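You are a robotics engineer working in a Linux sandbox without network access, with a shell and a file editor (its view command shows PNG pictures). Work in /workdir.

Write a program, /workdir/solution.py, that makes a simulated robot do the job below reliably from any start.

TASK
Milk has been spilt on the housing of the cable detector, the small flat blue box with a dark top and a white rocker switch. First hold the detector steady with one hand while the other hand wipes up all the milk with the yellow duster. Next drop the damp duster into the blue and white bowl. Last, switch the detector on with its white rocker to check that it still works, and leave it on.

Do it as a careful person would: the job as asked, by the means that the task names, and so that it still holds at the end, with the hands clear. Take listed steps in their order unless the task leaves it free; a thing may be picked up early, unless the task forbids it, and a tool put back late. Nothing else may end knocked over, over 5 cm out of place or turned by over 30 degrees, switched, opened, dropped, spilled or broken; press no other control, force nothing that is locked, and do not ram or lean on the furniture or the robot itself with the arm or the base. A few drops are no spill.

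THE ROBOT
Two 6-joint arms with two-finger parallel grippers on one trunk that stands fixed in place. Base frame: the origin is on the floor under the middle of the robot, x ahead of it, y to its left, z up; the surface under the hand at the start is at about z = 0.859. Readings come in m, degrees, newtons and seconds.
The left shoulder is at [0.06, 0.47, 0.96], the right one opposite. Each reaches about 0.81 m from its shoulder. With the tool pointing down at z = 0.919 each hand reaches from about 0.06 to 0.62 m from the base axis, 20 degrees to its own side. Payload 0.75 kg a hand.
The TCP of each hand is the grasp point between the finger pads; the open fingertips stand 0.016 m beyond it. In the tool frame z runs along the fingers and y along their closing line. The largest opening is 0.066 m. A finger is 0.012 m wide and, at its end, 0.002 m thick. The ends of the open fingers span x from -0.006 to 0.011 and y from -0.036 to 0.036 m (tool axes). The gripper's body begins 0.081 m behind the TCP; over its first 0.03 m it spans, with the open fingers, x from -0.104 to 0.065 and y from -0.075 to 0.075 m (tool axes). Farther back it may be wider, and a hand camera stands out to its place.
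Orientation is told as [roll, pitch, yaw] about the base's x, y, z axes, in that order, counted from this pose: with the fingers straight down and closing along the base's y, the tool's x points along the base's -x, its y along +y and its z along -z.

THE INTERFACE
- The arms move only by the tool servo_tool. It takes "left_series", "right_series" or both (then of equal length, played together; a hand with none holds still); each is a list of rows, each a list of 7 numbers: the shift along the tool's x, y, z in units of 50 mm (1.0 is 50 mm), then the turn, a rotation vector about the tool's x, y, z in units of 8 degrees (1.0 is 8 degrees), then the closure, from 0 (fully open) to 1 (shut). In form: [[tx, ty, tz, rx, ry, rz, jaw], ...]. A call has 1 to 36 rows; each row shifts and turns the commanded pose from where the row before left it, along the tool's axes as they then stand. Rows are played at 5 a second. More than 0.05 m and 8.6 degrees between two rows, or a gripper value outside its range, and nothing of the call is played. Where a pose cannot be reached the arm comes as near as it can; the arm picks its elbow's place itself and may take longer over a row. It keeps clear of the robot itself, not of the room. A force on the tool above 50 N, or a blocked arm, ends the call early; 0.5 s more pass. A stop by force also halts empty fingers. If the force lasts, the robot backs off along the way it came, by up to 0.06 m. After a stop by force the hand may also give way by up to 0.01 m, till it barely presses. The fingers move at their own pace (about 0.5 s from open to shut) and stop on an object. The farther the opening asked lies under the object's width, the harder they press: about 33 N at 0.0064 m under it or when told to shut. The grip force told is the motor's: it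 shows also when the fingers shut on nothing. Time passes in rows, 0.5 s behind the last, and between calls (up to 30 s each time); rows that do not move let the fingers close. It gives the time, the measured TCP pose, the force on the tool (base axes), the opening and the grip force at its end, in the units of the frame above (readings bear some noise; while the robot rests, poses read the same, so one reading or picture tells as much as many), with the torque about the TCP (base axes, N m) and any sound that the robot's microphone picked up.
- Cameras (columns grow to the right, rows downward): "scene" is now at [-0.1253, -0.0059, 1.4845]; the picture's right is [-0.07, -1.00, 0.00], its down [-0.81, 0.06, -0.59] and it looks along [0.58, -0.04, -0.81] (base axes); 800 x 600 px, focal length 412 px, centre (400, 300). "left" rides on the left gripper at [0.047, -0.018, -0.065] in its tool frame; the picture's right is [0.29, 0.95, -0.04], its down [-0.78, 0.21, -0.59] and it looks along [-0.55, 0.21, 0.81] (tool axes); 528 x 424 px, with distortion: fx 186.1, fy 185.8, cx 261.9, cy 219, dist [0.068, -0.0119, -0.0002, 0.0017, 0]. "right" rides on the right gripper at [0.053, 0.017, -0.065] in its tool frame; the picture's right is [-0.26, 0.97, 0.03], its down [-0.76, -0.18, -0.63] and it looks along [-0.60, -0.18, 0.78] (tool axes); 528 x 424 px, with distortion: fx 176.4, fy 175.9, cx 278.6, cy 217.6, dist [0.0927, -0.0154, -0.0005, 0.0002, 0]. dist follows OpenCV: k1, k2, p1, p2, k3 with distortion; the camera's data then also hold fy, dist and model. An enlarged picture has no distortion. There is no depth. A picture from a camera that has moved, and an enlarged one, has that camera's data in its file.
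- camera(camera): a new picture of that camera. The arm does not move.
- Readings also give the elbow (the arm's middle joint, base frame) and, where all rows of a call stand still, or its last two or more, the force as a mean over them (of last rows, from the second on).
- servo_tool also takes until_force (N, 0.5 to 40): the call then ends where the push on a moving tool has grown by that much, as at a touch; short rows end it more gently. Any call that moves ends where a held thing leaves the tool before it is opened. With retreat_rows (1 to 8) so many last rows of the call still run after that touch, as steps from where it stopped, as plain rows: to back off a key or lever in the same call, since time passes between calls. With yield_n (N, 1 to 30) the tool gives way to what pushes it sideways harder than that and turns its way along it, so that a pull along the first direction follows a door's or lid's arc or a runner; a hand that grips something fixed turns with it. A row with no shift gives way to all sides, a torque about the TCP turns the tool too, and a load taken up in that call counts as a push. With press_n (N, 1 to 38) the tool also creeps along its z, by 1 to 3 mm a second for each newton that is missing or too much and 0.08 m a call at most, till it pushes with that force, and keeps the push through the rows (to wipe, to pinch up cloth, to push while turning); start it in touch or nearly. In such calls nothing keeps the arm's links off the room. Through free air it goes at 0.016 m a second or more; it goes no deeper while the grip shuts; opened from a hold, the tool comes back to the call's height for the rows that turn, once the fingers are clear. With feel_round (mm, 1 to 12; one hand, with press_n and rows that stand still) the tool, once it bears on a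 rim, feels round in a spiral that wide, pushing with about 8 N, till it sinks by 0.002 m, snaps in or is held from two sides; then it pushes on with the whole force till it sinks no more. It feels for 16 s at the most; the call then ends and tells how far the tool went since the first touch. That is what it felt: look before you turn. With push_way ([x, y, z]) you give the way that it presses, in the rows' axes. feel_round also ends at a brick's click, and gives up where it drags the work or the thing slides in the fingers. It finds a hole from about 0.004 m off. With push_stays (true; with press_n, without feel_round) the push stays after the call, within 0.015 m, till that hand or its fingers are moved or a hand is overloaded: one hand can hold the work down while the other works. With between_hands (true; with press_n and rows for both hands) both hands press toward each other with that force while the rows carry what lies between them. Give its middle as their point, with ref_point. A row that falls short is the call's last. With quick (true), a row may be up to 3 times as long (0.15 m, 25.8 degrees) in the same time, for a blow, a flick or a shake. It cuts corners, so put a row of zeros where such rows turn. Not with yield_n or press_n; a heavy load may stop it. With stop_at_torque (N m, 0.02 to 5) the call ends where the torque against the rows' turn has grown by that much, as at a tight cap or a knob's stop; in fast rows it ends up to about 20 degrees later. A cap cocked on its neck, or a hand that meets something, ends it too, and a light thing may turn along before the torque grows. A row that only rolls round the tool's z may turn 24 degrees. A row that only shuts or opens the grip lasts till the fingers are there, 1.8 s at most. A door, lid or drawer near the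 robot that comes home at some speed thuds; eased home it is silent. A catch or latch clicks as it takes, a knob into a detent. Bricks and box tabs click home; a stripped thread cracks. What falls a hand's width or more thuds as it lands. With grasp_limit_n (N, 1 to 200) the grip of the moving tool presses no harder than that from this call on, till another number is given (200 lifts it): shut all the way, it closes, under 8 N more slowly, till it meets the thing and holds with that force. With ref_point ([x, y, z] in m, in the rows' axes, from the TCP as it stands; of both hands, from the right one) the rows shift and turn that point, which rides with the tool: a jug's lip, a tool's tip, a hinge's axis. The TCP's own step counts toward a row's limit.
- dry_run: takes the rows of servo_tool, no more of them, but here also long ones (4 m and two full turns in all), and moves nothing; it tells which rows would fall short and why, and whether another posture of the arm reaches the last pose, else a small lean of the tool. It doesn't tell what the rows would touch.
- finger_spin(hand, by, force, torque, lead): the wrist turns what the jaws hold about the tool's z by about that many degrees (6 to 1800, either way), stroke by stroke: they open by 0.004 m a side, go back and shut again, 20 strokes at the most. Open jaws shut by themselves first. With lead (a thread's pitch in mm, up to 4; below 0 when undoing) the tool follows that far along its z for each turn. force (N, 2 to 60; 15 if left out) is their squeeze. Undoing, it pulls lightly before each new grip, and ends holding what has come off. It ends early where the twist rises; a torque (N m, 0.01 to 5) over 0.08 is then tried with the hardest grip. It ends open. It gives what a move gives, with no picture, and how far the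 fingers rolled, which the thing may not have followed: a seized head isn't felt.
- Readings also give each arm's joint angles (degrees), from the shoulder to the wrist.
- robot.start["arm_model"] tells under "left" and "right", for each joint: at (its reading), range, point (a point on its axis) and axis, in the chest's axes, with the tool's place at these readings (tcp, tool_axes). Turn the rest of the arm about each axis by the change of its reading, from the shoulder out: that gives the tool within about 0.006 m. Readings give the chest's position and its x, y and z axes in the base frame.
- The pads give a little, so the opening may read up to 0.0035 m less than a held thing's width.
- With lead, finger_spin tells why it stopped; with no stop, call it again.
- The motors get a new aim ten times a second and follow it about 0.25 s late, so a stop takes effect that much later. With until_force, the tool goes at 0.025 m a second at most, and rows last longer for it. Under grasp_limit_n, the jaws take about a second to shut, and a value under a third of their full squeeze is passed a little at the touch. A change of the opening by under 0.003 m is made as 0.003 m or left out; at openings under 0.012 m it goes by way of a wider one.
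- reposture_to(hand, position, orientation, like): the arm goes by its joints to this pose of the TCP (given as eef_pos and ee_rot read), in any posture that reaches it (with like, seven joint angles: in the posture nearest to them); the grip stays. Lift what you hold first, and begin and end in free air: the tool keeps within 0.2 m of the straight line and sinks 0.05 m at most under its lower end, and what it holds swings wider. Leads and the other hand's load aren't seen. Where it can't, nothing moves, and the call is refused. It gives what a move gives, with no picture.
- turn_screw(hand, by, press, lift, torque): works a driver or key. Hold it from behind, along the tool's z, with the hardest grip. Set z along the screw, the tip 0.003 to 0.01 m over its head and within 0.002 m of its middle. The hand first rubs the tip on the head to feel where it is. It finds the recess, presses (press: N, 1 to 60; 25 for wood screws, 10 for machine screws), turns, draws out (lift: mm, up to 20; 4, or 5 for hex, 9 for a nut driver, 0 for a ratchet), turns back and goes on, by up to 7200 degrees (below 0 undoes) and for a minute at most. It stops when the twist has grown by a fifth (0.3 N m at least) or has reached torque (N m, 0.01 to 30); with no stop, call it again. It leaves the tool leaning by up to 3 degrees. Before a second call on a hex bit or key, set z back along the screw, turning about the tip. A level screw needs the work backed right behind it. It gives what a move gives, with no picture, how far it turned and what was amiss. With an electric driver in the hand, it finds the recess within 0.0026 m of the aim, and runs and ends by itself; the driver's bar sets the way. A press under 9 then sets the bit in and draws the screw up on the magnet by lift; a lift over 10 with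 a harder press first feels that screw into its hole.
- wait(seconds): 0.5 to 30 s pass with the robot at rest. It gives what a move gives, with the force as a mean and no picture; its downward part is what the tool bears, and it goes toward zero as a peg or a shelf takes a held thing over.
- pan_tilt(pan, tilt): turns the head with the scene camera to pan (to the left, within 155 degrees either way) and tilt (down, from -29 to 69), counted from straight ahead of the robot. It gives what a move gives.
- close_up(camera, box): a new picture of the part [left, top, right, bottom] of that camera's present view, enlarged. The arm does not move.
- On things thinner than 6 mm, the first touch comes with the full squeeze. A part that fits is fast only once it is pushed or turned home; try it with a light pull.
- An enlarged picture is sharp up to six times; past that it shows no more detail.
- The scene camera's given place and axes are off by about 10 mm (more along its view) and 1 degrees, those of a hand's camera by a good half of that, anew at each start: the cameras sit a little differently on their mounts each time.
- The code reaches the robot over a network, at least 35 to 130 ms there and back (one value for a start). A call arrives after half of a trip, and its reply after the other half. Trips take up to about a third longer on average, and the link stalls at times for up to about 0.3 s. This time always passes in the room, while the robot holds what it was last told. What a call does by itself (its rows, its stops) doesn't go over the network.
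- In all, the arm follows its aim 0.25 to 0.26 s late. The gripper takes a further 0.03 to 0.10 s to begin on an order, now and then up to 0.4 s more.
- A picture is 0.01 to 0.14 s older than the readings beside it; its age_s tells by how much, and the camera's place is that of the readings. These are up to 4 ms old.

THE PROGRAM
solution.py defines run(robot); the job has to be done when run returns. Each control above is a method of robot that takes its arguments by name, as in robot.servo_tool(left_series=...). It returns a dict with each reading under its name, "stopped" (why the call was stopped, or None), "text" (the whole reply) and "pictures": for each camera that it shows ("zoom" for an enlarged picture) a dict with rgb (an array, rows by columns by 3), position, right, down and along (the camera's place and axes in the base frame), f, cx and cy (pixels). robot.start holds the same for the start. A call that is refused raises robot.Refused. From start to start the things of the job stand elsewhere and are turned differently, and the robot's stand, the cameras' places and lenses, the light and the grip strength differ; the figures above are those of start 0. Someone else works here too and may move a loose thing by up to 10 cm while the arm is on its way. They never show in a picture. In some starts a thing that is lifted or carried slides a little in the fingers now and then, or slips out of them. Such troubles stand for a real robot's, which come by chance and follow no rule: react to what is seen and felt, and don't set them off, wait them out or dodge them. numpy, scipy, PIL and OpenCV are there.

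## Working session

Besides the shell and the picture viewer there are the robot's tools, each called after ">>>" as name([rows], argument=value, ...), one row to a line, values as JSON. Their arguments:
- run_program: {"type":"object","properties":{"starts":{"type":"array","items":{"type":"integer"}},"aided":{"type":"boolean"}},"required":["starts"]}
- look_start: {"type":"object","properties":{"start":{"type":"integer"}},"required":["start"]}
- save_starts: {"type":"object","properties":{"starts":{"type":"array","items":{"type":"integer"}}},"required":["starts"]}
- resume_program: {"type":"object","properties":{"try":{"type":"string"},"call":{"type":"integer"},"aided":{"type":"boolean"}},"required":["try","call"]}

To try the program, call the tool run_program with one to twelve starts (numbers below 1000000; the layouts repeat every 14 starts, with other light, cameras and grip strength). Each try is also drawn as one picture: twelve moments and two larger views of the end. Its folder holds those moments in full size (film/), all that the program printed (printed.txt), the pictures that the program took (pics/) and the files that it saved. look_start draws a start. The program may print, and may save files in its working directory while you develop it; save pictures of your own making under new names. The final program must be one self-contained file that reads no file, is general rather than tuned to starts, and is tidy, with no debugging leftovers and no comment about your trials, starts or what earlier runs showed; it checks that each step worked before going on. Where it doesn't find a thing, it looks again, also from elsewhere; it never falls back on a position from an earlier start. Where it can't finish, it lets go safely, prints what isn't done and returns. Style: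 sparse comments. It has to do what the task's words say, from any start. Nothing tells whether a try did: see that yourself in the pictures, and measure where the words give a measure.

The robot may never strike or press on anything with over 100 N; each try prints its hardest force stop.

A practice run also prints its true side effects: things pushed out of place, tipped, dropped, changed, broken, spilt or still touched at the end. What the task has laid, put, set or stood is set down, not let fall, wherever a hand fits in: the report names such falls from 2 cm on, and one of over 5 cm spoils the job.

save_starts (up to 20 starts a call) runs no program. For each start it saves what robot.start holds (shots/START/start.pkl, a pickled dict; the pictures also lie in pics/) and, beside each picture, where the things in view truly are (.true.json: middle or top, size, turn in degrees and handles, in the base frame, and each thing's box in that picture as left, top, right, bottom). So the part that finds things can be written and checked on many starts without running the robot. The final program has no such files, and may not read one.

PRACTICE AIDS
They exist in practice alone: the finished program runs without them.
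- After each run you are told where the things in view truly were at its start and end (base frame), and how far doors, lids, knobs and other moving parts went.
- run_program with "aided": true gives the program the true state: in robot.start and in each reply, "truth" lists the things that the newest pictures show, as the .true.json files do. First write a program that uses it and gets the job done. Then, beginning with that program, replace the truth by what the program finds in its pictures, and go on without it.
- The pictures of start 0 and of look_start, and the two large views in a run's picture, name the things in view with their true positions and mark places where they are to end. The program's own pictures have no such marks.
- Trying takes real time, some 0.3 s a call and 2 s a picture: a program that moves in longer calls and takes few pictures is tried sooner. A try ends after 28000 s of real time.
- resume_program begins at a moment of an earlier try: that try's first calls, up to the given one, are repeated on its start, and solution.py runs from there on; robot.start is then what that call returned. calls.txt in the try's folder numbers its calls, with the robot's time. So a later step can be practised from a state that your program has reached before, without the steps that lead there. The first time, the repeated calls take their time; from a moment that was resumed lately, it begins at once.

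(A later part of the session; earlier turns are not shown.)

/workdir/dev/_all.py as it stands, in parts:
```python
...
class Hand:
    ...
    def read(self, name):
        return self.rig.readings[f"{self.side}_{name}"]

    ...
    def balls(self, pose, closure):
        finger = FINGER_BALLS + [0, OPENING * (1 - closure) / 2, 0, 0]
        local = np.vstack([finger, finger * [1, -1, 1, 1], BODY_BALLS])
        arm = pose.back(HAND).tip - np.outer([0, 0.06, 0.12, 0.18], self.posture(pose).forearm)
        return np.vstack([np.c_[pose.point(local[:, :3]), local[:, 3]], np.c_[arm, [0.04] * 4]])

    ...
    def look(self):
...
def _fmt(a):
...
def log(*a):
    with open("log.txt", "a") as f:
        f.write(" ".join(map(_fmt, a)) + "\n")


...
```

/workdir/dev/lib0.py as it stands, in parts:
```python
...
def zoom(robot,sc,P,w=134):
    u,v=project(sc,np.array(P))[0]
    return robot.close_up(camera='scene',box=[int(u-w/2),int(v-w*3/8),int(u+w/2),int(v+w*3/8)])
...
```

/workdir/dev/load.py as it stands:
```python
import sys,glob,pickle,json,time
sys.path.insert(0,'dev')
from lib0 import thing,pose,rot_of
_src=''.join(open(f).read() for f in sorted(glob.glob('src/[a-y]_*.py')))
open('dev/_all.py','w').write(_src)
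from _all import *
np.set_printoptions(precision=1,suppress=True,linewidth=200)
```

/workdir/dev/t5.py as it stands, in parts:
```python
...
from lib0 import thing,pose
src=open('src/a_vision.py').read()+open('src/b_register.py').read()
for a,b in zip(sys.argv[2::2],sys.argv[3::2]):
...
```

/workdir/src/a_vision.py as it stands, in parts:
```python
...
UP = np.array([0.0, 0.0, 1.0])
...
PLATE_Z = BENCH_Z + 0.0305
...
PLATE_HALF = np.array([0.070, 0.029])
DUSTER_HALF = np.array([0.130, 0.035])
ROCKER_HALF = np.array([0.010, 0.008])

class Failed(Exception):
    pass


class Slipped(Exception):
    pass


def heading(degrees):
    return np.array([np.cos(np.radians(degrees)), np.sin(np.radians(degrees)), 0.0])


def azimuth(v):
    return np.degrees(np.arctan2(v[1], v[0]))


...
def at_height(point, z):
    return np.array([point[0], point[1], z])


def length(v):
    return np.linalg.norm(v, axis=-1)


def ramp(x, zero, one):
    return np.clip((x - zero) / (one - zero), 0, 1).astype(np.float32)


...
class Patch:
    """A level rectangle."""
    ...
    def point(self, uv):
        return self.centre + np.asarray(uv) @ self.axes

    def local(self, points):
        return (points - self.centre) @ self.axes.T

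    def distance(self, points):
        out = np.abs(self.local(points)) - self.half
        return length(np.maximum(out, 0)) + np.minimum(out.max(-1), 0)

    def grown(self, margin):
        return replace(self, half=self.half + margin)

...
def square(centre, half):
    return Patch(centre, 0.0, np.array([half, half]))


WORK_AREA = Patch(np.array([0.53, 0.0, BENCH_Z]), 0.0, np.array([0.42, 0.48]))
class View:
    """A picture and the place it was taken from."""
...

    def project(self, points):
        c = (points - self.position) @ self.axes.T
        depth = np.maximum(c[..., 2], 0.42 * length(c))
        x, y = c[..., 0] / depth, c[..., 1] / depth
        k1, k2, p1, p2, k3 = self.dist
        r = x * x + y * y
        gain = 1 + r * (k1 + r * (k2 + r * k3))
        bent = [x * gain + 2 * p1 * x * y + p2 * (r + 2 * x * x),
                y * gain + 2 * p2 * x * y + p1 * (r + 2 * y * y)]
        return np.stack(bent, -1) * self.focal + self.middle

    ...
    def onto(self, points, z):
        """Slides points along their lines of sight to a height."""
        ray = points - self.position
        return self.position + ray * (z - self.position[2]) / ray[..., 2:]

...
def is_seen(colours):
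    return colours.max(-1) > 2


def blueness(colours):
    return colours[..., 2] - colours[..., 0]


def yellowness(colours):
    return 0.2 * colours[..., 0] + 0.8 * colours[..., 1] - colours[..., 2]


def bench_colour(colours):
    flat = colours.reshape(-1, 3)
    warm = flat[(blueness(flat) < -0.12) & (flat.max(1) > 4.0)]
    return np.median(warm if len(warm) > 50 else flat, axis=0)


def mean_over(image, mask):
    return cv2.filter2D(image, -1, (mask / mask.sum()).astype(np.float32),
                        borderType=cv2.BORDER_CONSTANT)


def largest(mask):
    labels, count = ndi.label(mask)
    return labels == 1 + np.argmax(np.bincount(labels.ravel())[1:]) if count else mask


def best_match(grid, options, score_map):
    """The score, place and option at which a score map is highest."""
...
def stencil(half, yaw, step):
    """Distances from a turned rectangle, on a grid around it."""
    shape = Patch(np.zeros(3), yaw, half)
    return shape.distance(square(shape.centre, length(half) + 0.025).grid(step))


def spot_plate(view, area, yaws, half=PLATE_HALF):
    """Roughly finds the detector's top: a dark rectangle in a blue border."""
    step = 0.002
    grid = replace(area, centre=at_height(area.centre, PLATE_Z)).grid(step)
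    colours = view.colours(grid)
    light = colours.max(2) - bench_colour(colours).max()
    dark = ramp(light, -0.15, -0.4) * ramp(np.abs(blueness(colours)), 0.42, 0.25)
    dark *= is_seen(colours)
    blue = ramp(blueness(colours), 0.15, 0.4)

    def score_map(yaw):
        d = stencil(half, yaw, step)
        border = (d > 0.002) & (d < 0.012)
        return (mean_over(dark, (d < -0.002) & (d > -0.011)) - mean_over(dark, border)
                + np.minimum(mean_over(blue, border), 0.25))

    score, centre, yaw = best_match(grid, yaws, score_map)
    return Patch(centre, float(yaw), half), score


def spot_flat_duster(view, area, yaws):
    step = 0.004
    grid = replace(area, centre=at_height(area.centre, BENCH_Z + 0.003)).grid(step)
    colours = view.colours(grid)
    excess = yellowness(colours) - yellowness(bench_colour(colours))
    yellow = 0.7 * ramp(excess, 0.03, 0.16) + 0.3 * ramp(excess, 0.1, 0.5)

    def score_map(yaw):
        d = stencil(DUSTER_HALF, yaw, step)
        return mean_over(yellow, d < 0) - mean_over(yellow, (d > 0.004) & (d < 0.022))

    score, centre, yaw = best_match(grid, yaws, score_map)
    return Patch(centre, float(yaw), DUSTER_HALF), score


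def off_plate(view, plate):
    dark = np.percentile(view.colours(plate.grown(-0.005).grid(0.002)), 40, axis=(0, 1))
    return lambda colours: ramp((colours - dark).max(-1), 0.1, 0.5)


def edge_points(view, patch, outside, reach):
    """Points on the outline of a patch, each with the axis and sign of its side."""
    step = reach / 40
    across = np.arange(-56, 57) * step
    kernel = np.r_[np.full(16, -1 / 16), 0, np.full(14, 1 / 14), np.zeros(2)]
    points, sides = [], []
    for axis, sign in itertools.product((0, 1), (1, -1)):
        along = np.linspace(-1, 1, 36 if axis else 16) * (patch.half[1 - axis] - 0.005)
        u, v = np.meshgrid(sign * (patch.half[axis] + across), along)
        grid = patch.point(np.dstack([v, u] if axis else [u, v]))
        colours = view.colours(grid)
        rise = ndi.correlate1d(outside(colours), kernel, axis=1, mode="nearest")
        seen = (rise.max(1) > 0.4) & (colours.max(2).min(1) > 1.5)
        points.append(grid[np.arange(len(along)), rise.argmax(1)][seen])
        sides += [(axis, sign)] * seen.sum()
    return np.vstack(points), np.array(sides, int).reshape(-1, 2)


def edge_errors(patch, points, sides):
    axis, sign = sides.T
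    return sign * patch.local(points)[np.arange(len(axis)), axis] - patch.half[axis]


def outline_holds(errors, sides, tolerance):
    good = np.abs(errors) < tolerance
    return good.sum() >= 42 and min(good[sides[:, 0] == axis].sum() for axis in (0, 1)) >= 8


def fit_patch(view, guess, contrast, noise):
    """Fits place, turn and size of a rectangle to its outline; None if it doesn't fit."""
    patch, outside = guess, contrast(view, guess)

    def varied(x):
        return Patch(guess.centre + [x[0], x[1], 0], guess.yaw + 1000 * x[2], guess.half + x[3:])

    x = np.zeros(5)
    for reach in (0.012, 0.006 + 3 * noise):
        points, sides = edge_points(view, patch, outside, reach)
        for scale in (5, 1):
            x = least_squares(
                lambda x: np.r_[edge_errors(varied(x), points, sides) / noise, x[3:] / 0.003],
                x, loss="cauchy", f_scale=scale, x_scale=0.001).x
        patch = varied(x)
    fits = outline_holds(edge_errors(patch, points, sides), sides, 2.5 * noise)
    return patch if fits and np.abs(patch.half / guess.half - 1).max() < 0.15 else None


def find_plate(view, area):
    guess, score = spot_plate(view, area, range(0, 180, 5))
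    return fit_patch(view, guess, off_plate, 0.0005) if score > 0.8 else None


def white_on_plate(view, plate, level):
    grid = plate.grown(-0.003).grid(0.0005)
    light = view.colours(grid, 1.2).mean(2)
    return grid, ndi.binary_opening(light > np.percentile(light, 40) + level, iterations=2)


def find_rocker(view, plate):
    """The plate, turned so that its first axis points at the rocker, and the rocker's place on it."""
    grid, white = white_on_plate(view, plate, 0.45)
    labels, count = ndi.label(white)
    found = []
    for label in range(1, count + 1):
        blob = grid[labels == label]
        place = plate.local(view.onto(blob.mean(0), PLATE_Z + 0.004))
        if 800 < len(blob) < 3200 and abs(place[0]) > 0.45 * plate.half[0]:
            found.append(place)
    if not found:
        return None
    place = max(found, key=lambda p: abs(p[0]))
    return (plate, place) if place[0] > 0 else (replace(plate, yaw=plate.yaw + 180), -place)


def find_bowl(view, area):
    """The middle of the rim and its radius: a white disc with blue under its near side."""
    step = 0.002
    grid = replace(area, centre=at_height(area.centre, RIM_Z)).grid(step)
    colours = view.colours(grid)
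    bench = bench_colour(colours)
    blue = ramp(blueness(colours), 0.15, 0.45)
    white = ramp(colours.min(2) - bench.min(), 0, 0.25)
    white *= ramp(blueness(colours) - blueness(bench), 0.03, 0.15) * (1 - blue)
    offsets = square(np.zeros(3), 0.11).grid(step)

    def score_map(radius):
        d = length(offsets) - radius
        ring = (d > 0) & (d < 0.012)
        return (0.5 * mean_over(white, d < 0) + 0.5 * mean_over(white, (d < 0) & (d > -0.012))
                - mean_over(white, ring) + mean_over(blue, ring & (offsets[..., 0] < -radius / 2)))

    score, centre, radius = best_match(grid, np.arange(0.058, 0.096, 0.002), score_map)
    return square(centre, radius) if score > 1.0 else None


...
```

View /workdir/dev/v.png

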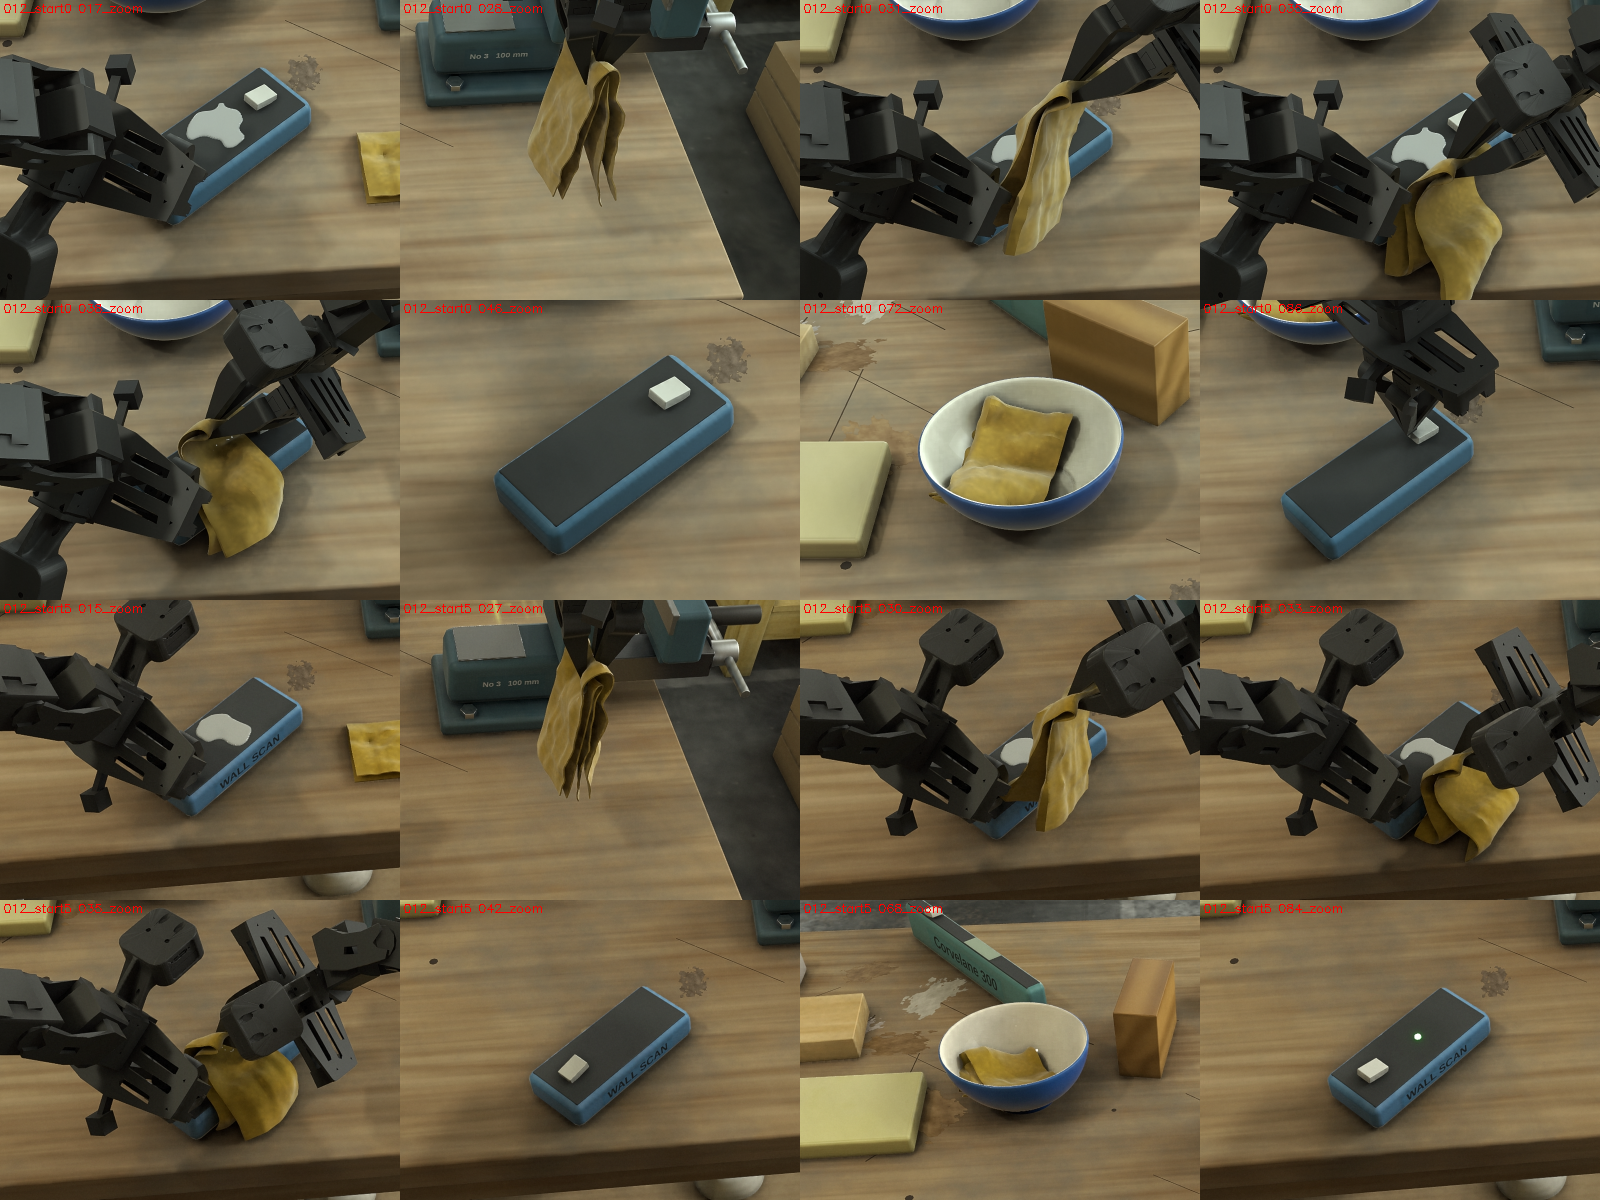

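```bash
cd /workdir && python3 - <<'E'
import re
s=open('src/a_vision.py').read()
def cut(s,name,new=''):
    out,n=re.subn(r'def %s\(.*?\n\n\n(?=def |class |@)'%name,lambda m:new,s,count=1,flags=re.S);assert n;return out
s=s.replace('''class Failed(Exception):
    pass


class Slipped(Exception):
    pass
''','''class Failed(Exception):
    """The job can't be finished."""


class Retry(Exception):
    """A step has to begin again after a new look."""
''')
s=cut(s,'white_on_plate')
s=cut(s,'find_rocker','''def find_rocker(view, plate):
    """The plate, turned so that its first axis points at the rocker, and the rocker."""
    step = 0.0005
    grid = plate.grown(-0.003).grid(step)
    light = view.colours(grid, 1.2).mean(2)
    white = ramp(light - np.percentile(light, 40), 0.3, 0.6)
    d = stencil(ROCKER_HALF, 0, step)
    score = mean_over(white, ramp(d, 0.004, -0.002)) - mean_over(white, (d > 0.005) & (d < 0.009))
    score *= np.abs(plate.local(grid)[..., 0]) > 0.45 * plate.half[0]
    if score.max() < 0.45:
        return None
    centre = view.onto(grid[score > score.max() - 0.02].mean(0), PLATE_Z + 0.0065)
    yaw = plate.yaw + 180 * (plate.local(centre)[0] < 0)
    return replace(plate, yaw=yaw), Patch(centre, yaw, ROCKER_HALF)


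def read_plate(view, plate, rocker):
    """Where along the plate there is milk, one value a square millimetre, and if the lamp is lit."""
    grid = plate.grown(-0.002).grid(0.001)
    colours = view.colours(grid, 1.2)
    colours -= np.percentile(colours, 40, axis=(0, 1))
    free = np.all([rocker.distance(view.onto(grid, PLATE_Z + up)) > 0.003
                   for up in (0, 0.005, 0.009)], axis=0)
    white = free & (colours.min(2) > 0.35)
    green = ndi.gaussian_filter(colours[..., 1] - colours[..., ::2].max(2), 2.5)
    lamp = white & (green > 0.05)
    log("read_plate green", float(green[white].max()) if white.any() else 0., "milk", int((white & ~ndi.binary_dilation(lamp, iterations=8)).sum()), "max", float(colours.min(2)[free].max()))  #dev
    return plate.local(grid[white & ~ndi.binary_dilation(lamp, iterations=8)])[:, 0], lamp.any()


''')
s=cut(s,'off_plate')
s=cut(s,'outline_holds')
s=cut(s,'edge_errors')
s=cut(s,'fit_patch')
s=cut(s,'find_plate','''def fit_plate(view, guess):
    """Fits place, turn and size of the plate to its outline; None if it doesn't fit."""
    dark = np.percentile(view.colours(guess.grown(-0.005).grid(0.002)), 40, axis=(0, 1))

    def varied(x):
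        return Patch(guess.centre + [x[0], x[1], 0], guess.yaw + 1000 * x[2], guess.half + x[3:])

    def errors(x):
        plate = varied(x)
        return sign * plate.local(points)[np.arange(len(axis)), axis] - plate.half[axis]

    x = np.zeros(5)
    for reach in (0.012, 0.0075):
        points, axis, sign = edge_points(view, varied(x), dark, reach)
        for scale in (5, 1):
            x = least_squares(lambda x: np.r_[errors(x) / 0.0005, x[3:] / 0.003], x,
                              loss="cauchy", f_scale=scale, x_scale=0.001).x
    ends, sides = np.bincount(axis[np.abs(errors(x)) < 0.0013], minlength=2)
    fits = ends >= 8 and sides >= 34 and np.abs(x[3:] / guess.half).max() < 0.15
    return varied(x) if fits else None


''')
s=s.replace("def edge_points(view, patch, outside, reach):","def edge_points(view, patch, dark, reach):")
s=s.replace('"""Points on the outline of a patch,','"""Points on the outline of a dark patch,')
s=s.replace('''        rise = ndi.correlate1d(outside(colours), kernel, axis=1, mode="nearest")
        seen = (rise.max(1) > 0.4) & (colours.max(2).min(1) > 1.5)''','''        outside = np.maximum(ramp((colours - dark).max(2), 0.1, 0.5),
                             ramp(blueness(colours - dark), 0.2, 0.6))
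        rise = ndi.correlate1d(outside, kernel, axis=1, mode="nearest")
        seen = (rise.max(1) > 0.4) & is_seen(colours).all(1)''')
s=s.replace("return np.vstack(points), np.array(sides, int).reshape(-1, 2)","return np.vstack(points), *np.array(sides, int).reshape(-1, 2).T")
s=s.replace("def spot_plate(view, area, yaws, half=PLATE_HALF):","def spot_plate(view, area):").replace("d = stencil(half, yaw, step)\n        border","d = stencil(PLATE_HALF, yaw, step)\n        border")
s=s.replace('''    score, centre, yaw = best_match(grid, yaws, score_map)
    return Patch(centre, float(yaw), half), score''','''    score, centre, yaw = best_match(grid, range(0, 180, 5), score_map)
    log("spot_plate", score)  #dev
    return Patch(centre, float(yaw), PLATE_HALF) if score > 0.8 else None''')
s=s.replace("def spot_flat_duster(view, area, yaws):","def spot_flat_duster(view, area):")
s=s.replace('''    score, centre, yaw = best_match(grid, yaws, score_map)
    return Patch(centre, float(yaw), DUSTER_HALF), score
''','''    score, centre, yaw = best_match(grid, range(0, 180, 2), score_map)
    log("spot_duster", score)  #dev
    return Patch(centre, float(yaw), DUSTER_HALF) if score > 0.55 else None


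class Cloth:
    """Tells the duster by the colour that it had when it lay flat."""

    def __init__(self, view, duster):
        self.colour = np.median(view.colours(duster.grown(-0.008).grid(0.004)), axis=(0, 1))
        around = duster.grown(0.1).grid(0.004)
        wood = bench_colour(view.colours(around)[duster.distance(around) > 0.01])
        self.level = 0.45 * yellowness(self.colour) + 0.55 * yellowness(wood)
        self.grid = WORK_AREA.grid(0.002) + UP * 0.01
        self.others = ndi.binary_dilation(self.mask(view, self.grid), iterations=3)
        self.others &= duster.distance(self.grid) > 0.03

    def mask(self, view, grid):
        colours = view.colours(grid, 1.5)
        change = colours - self.colour
        like = ((yellowness(colours) > self.level) & (change.max(2) > -1.3)
                & (np.abs(change[..., 0] - change[..., 1] - 0.03) < 0.15))
        return ndi.binary_opening(ndi.binary_closing(like, iterations=2), iterations=4)

    def find(self, view):
        """The duster however it lies: a patch centred on a place well inside it."""
        blob = largest(ndi.binary_opening(self.mask(view, self.grid) & ~self.others, iterations=4))
        if blob.sum() < 350:
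            return None
        points, depth = self.grid[blob], 0.002 * ndi.distance_transform_edt(blob)[blob]
        spread, ways = np.linalg.eigh(np.cov(points[:, :2].T))
        inner = np.argmax(np.minimum(depth, 0.022) - 0.3 * length(points - points.mean(0)))
        return Patch(points[inner], azimuth(ways[:, 1]), np.sqrt(3 * spread[::-1]))

    def hang(self, view, tip):
        """How far it seems to hang down from the fingertips."""
        down, aside = np.mgrid[-0.01:0.3:0.002, -0.08:0.08:0.002][..., None]
        grid = tip - UP * down + heading(azimuth(tip - view.position) + 90) * aside
        mask = self.mask(view, grid)
        held = ndi.binary_propagation(mask & (length(grid - tip) < 0.05), mask=mask)
        return down[held].max(initial=0)
''')
s=s.replace('''    def project(self, points):''','''    def hides(self, balls, points):
        """Whether any of these balls covers a point."""
        rays = points - self.position
        rays = rays[..., None, :] / length(rays)[..., None, None]
        return (length(np.cross(rays, balls[:, :3] - self.position)) < balls[:, 3] + 0.012).any(-1)

    def project(self, points):''')
s=s.replace("    return square(centre, radius) if score > 1.0 else None","    log(\"find_bowl\", score)  #dev\n    return square(centre, radius) if score > 1.0 else None")
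open('src/a_vision.py','w').write(s)
E
cat > dev/t7.py <<'E'
from load import *
import _all
_all.log=lambda *a:print('   ',*map(_all._fmt,a))
def V(f):
    p=json.load(open(f[:-4]+'.json'));p['rgb']=cv2.imread(f)[...,::-1].copy();return View(p)
for s in (0,5,7):
    F=sorted(glob.glob(f'runs/012_start{s}/pics/*zoom.png'))
    wide=V(F[0]);g=spot_plate(wide,WORK_AREA);du=spot_flat_duster(wide,WORK_AREA);cl=Cloth(wide,du)
    print(s,_all._fmt(du),_all._fmt(cl.find(wide)),cl.others.sum())
    h=cl.find(V(F[14]));print('in bowl',h and _all._fmt(h),_all._fmt(find_bowl(V(F[14]),WORK_AREA)),'hang',cl.hang(V(F[3]),at_height(du.centre,{0:1.04,5:1.053,7:1.042}[s])))
    for i in (1,7,-1):
        v=V(F[i]);p=fit_plate(v,spot_plate(v,square(g.centre,.13)));p,r=find_rocker(v,p);m,l=read_plate(v,p,r);print(_all._fmt(p),p.local(r.centre)*1e3,len(m),l)
E
python3 dev/t7.py
```

```text
    spot_plate 1.066
    spot_duster 0.894
0 P([ 366. -156.  862.] yaw 94.0 half [130.  35.]) P([ 360. -150.  869.] yaw 92.6 half [128.9  33.8]) 11213
    find_bowl 1.227
in bowl P([630. 176. 869.] yaw -179.3 half [60.8 38.5]) P([576. 158. 926.] yaw 0.0 half [80. 80.]) hang 0.134
    spot_plate 1.135
    read_plate green -0.003 milk 1295 max 1.059
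P([371.3  92.9 889.5] yaw 314.7 half [69.6 29. ]) [45.8 -0.7] 1295 False
    spot_plate 1.157
    read_plate green 0.000 milk 0 max 0.100
P([371.3  93.1 889.5] yaw 314.4 half [69.6 29. ]) [45.7 -0.8] 0 False
    spot_plate 1.143
    read_plate green 0.000 milk 0 max 0.073
P([372.5  91.7 889.5] yaw 314.4 half [69.6 28.9]) [45.7 -0.8] 0 False
    spot_plate 1.131
    spot_duster 0.942
5 P([ 434. -112.  862.] yaw 94.0 half [130.  35.]) P([ 426. -106.  869.] yaw 93.4 half [125.7  33. ]) 7153
    find_bowl 1.444
in bowl P([774. 280. 869.] yaw 82.0 half [46.3 25.6]) P([738. 246. 926.] yaw 0.0 half [84. 84.]) hang 0.12400000000000001
    spot_plate 1.151
    read_plate green -0.002 milk 1247 max 0.985
P([421.1 133.6 889.5] yaw 141.3 half [68.4 28.7]) [44.9  1.1] 1247 False
    spot_plate 1.168
    read_plate green 0.000 milk 0 max 0.173
P([419.4 134.9 889.5] yaw 141.1 half [68.3 28.5]) [44.9  0.6] 0 False
    spot_plate 1.162
    read_plate green 0.154 milk 0 max 1.389
P([417.3 137.  889.5] yaw 141.1 half [68.3 28.5]) [43.5  1.1] 0 True
    spot_plate 1.157
    spot_duster 0.714
7 P([ 302. -152.  862.] yaw 86.0 half [130.  35.]) P([ 298. -144.  869.] yaw 85.4 half [130.1  33. ]) 7728
    find_bowl 1.123
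in bowl P([538. 140. 869.] yaw -171.5 half [53.9 30.8]) P([504. 130. 926.] yaw 0.0 half [80. 80.]) hang 0.07600000000000001
    spot_plate 1.163
    read_plate green 0.001 milk 1314 max 1.086
P([326.3  85.7 889.5] yaw 87.5 half [71.  29.6]) [46.1 -1.4] 1314 False
    spot_plate 1.166
    read_plate green -0.005 milk 388 max 1.384
P([343.8  97.2 889.5] yaw 106.4 half [70.9 29.7]) [46.2 -1.2] 388 False
    spot_plate 1.161
    read_plate green 0.161 milk 380 max 1.530
P([342.6 100.1 889.5] yaw 106.6 half [70.9 29.6]) [45.  -0.9] 380 True
```

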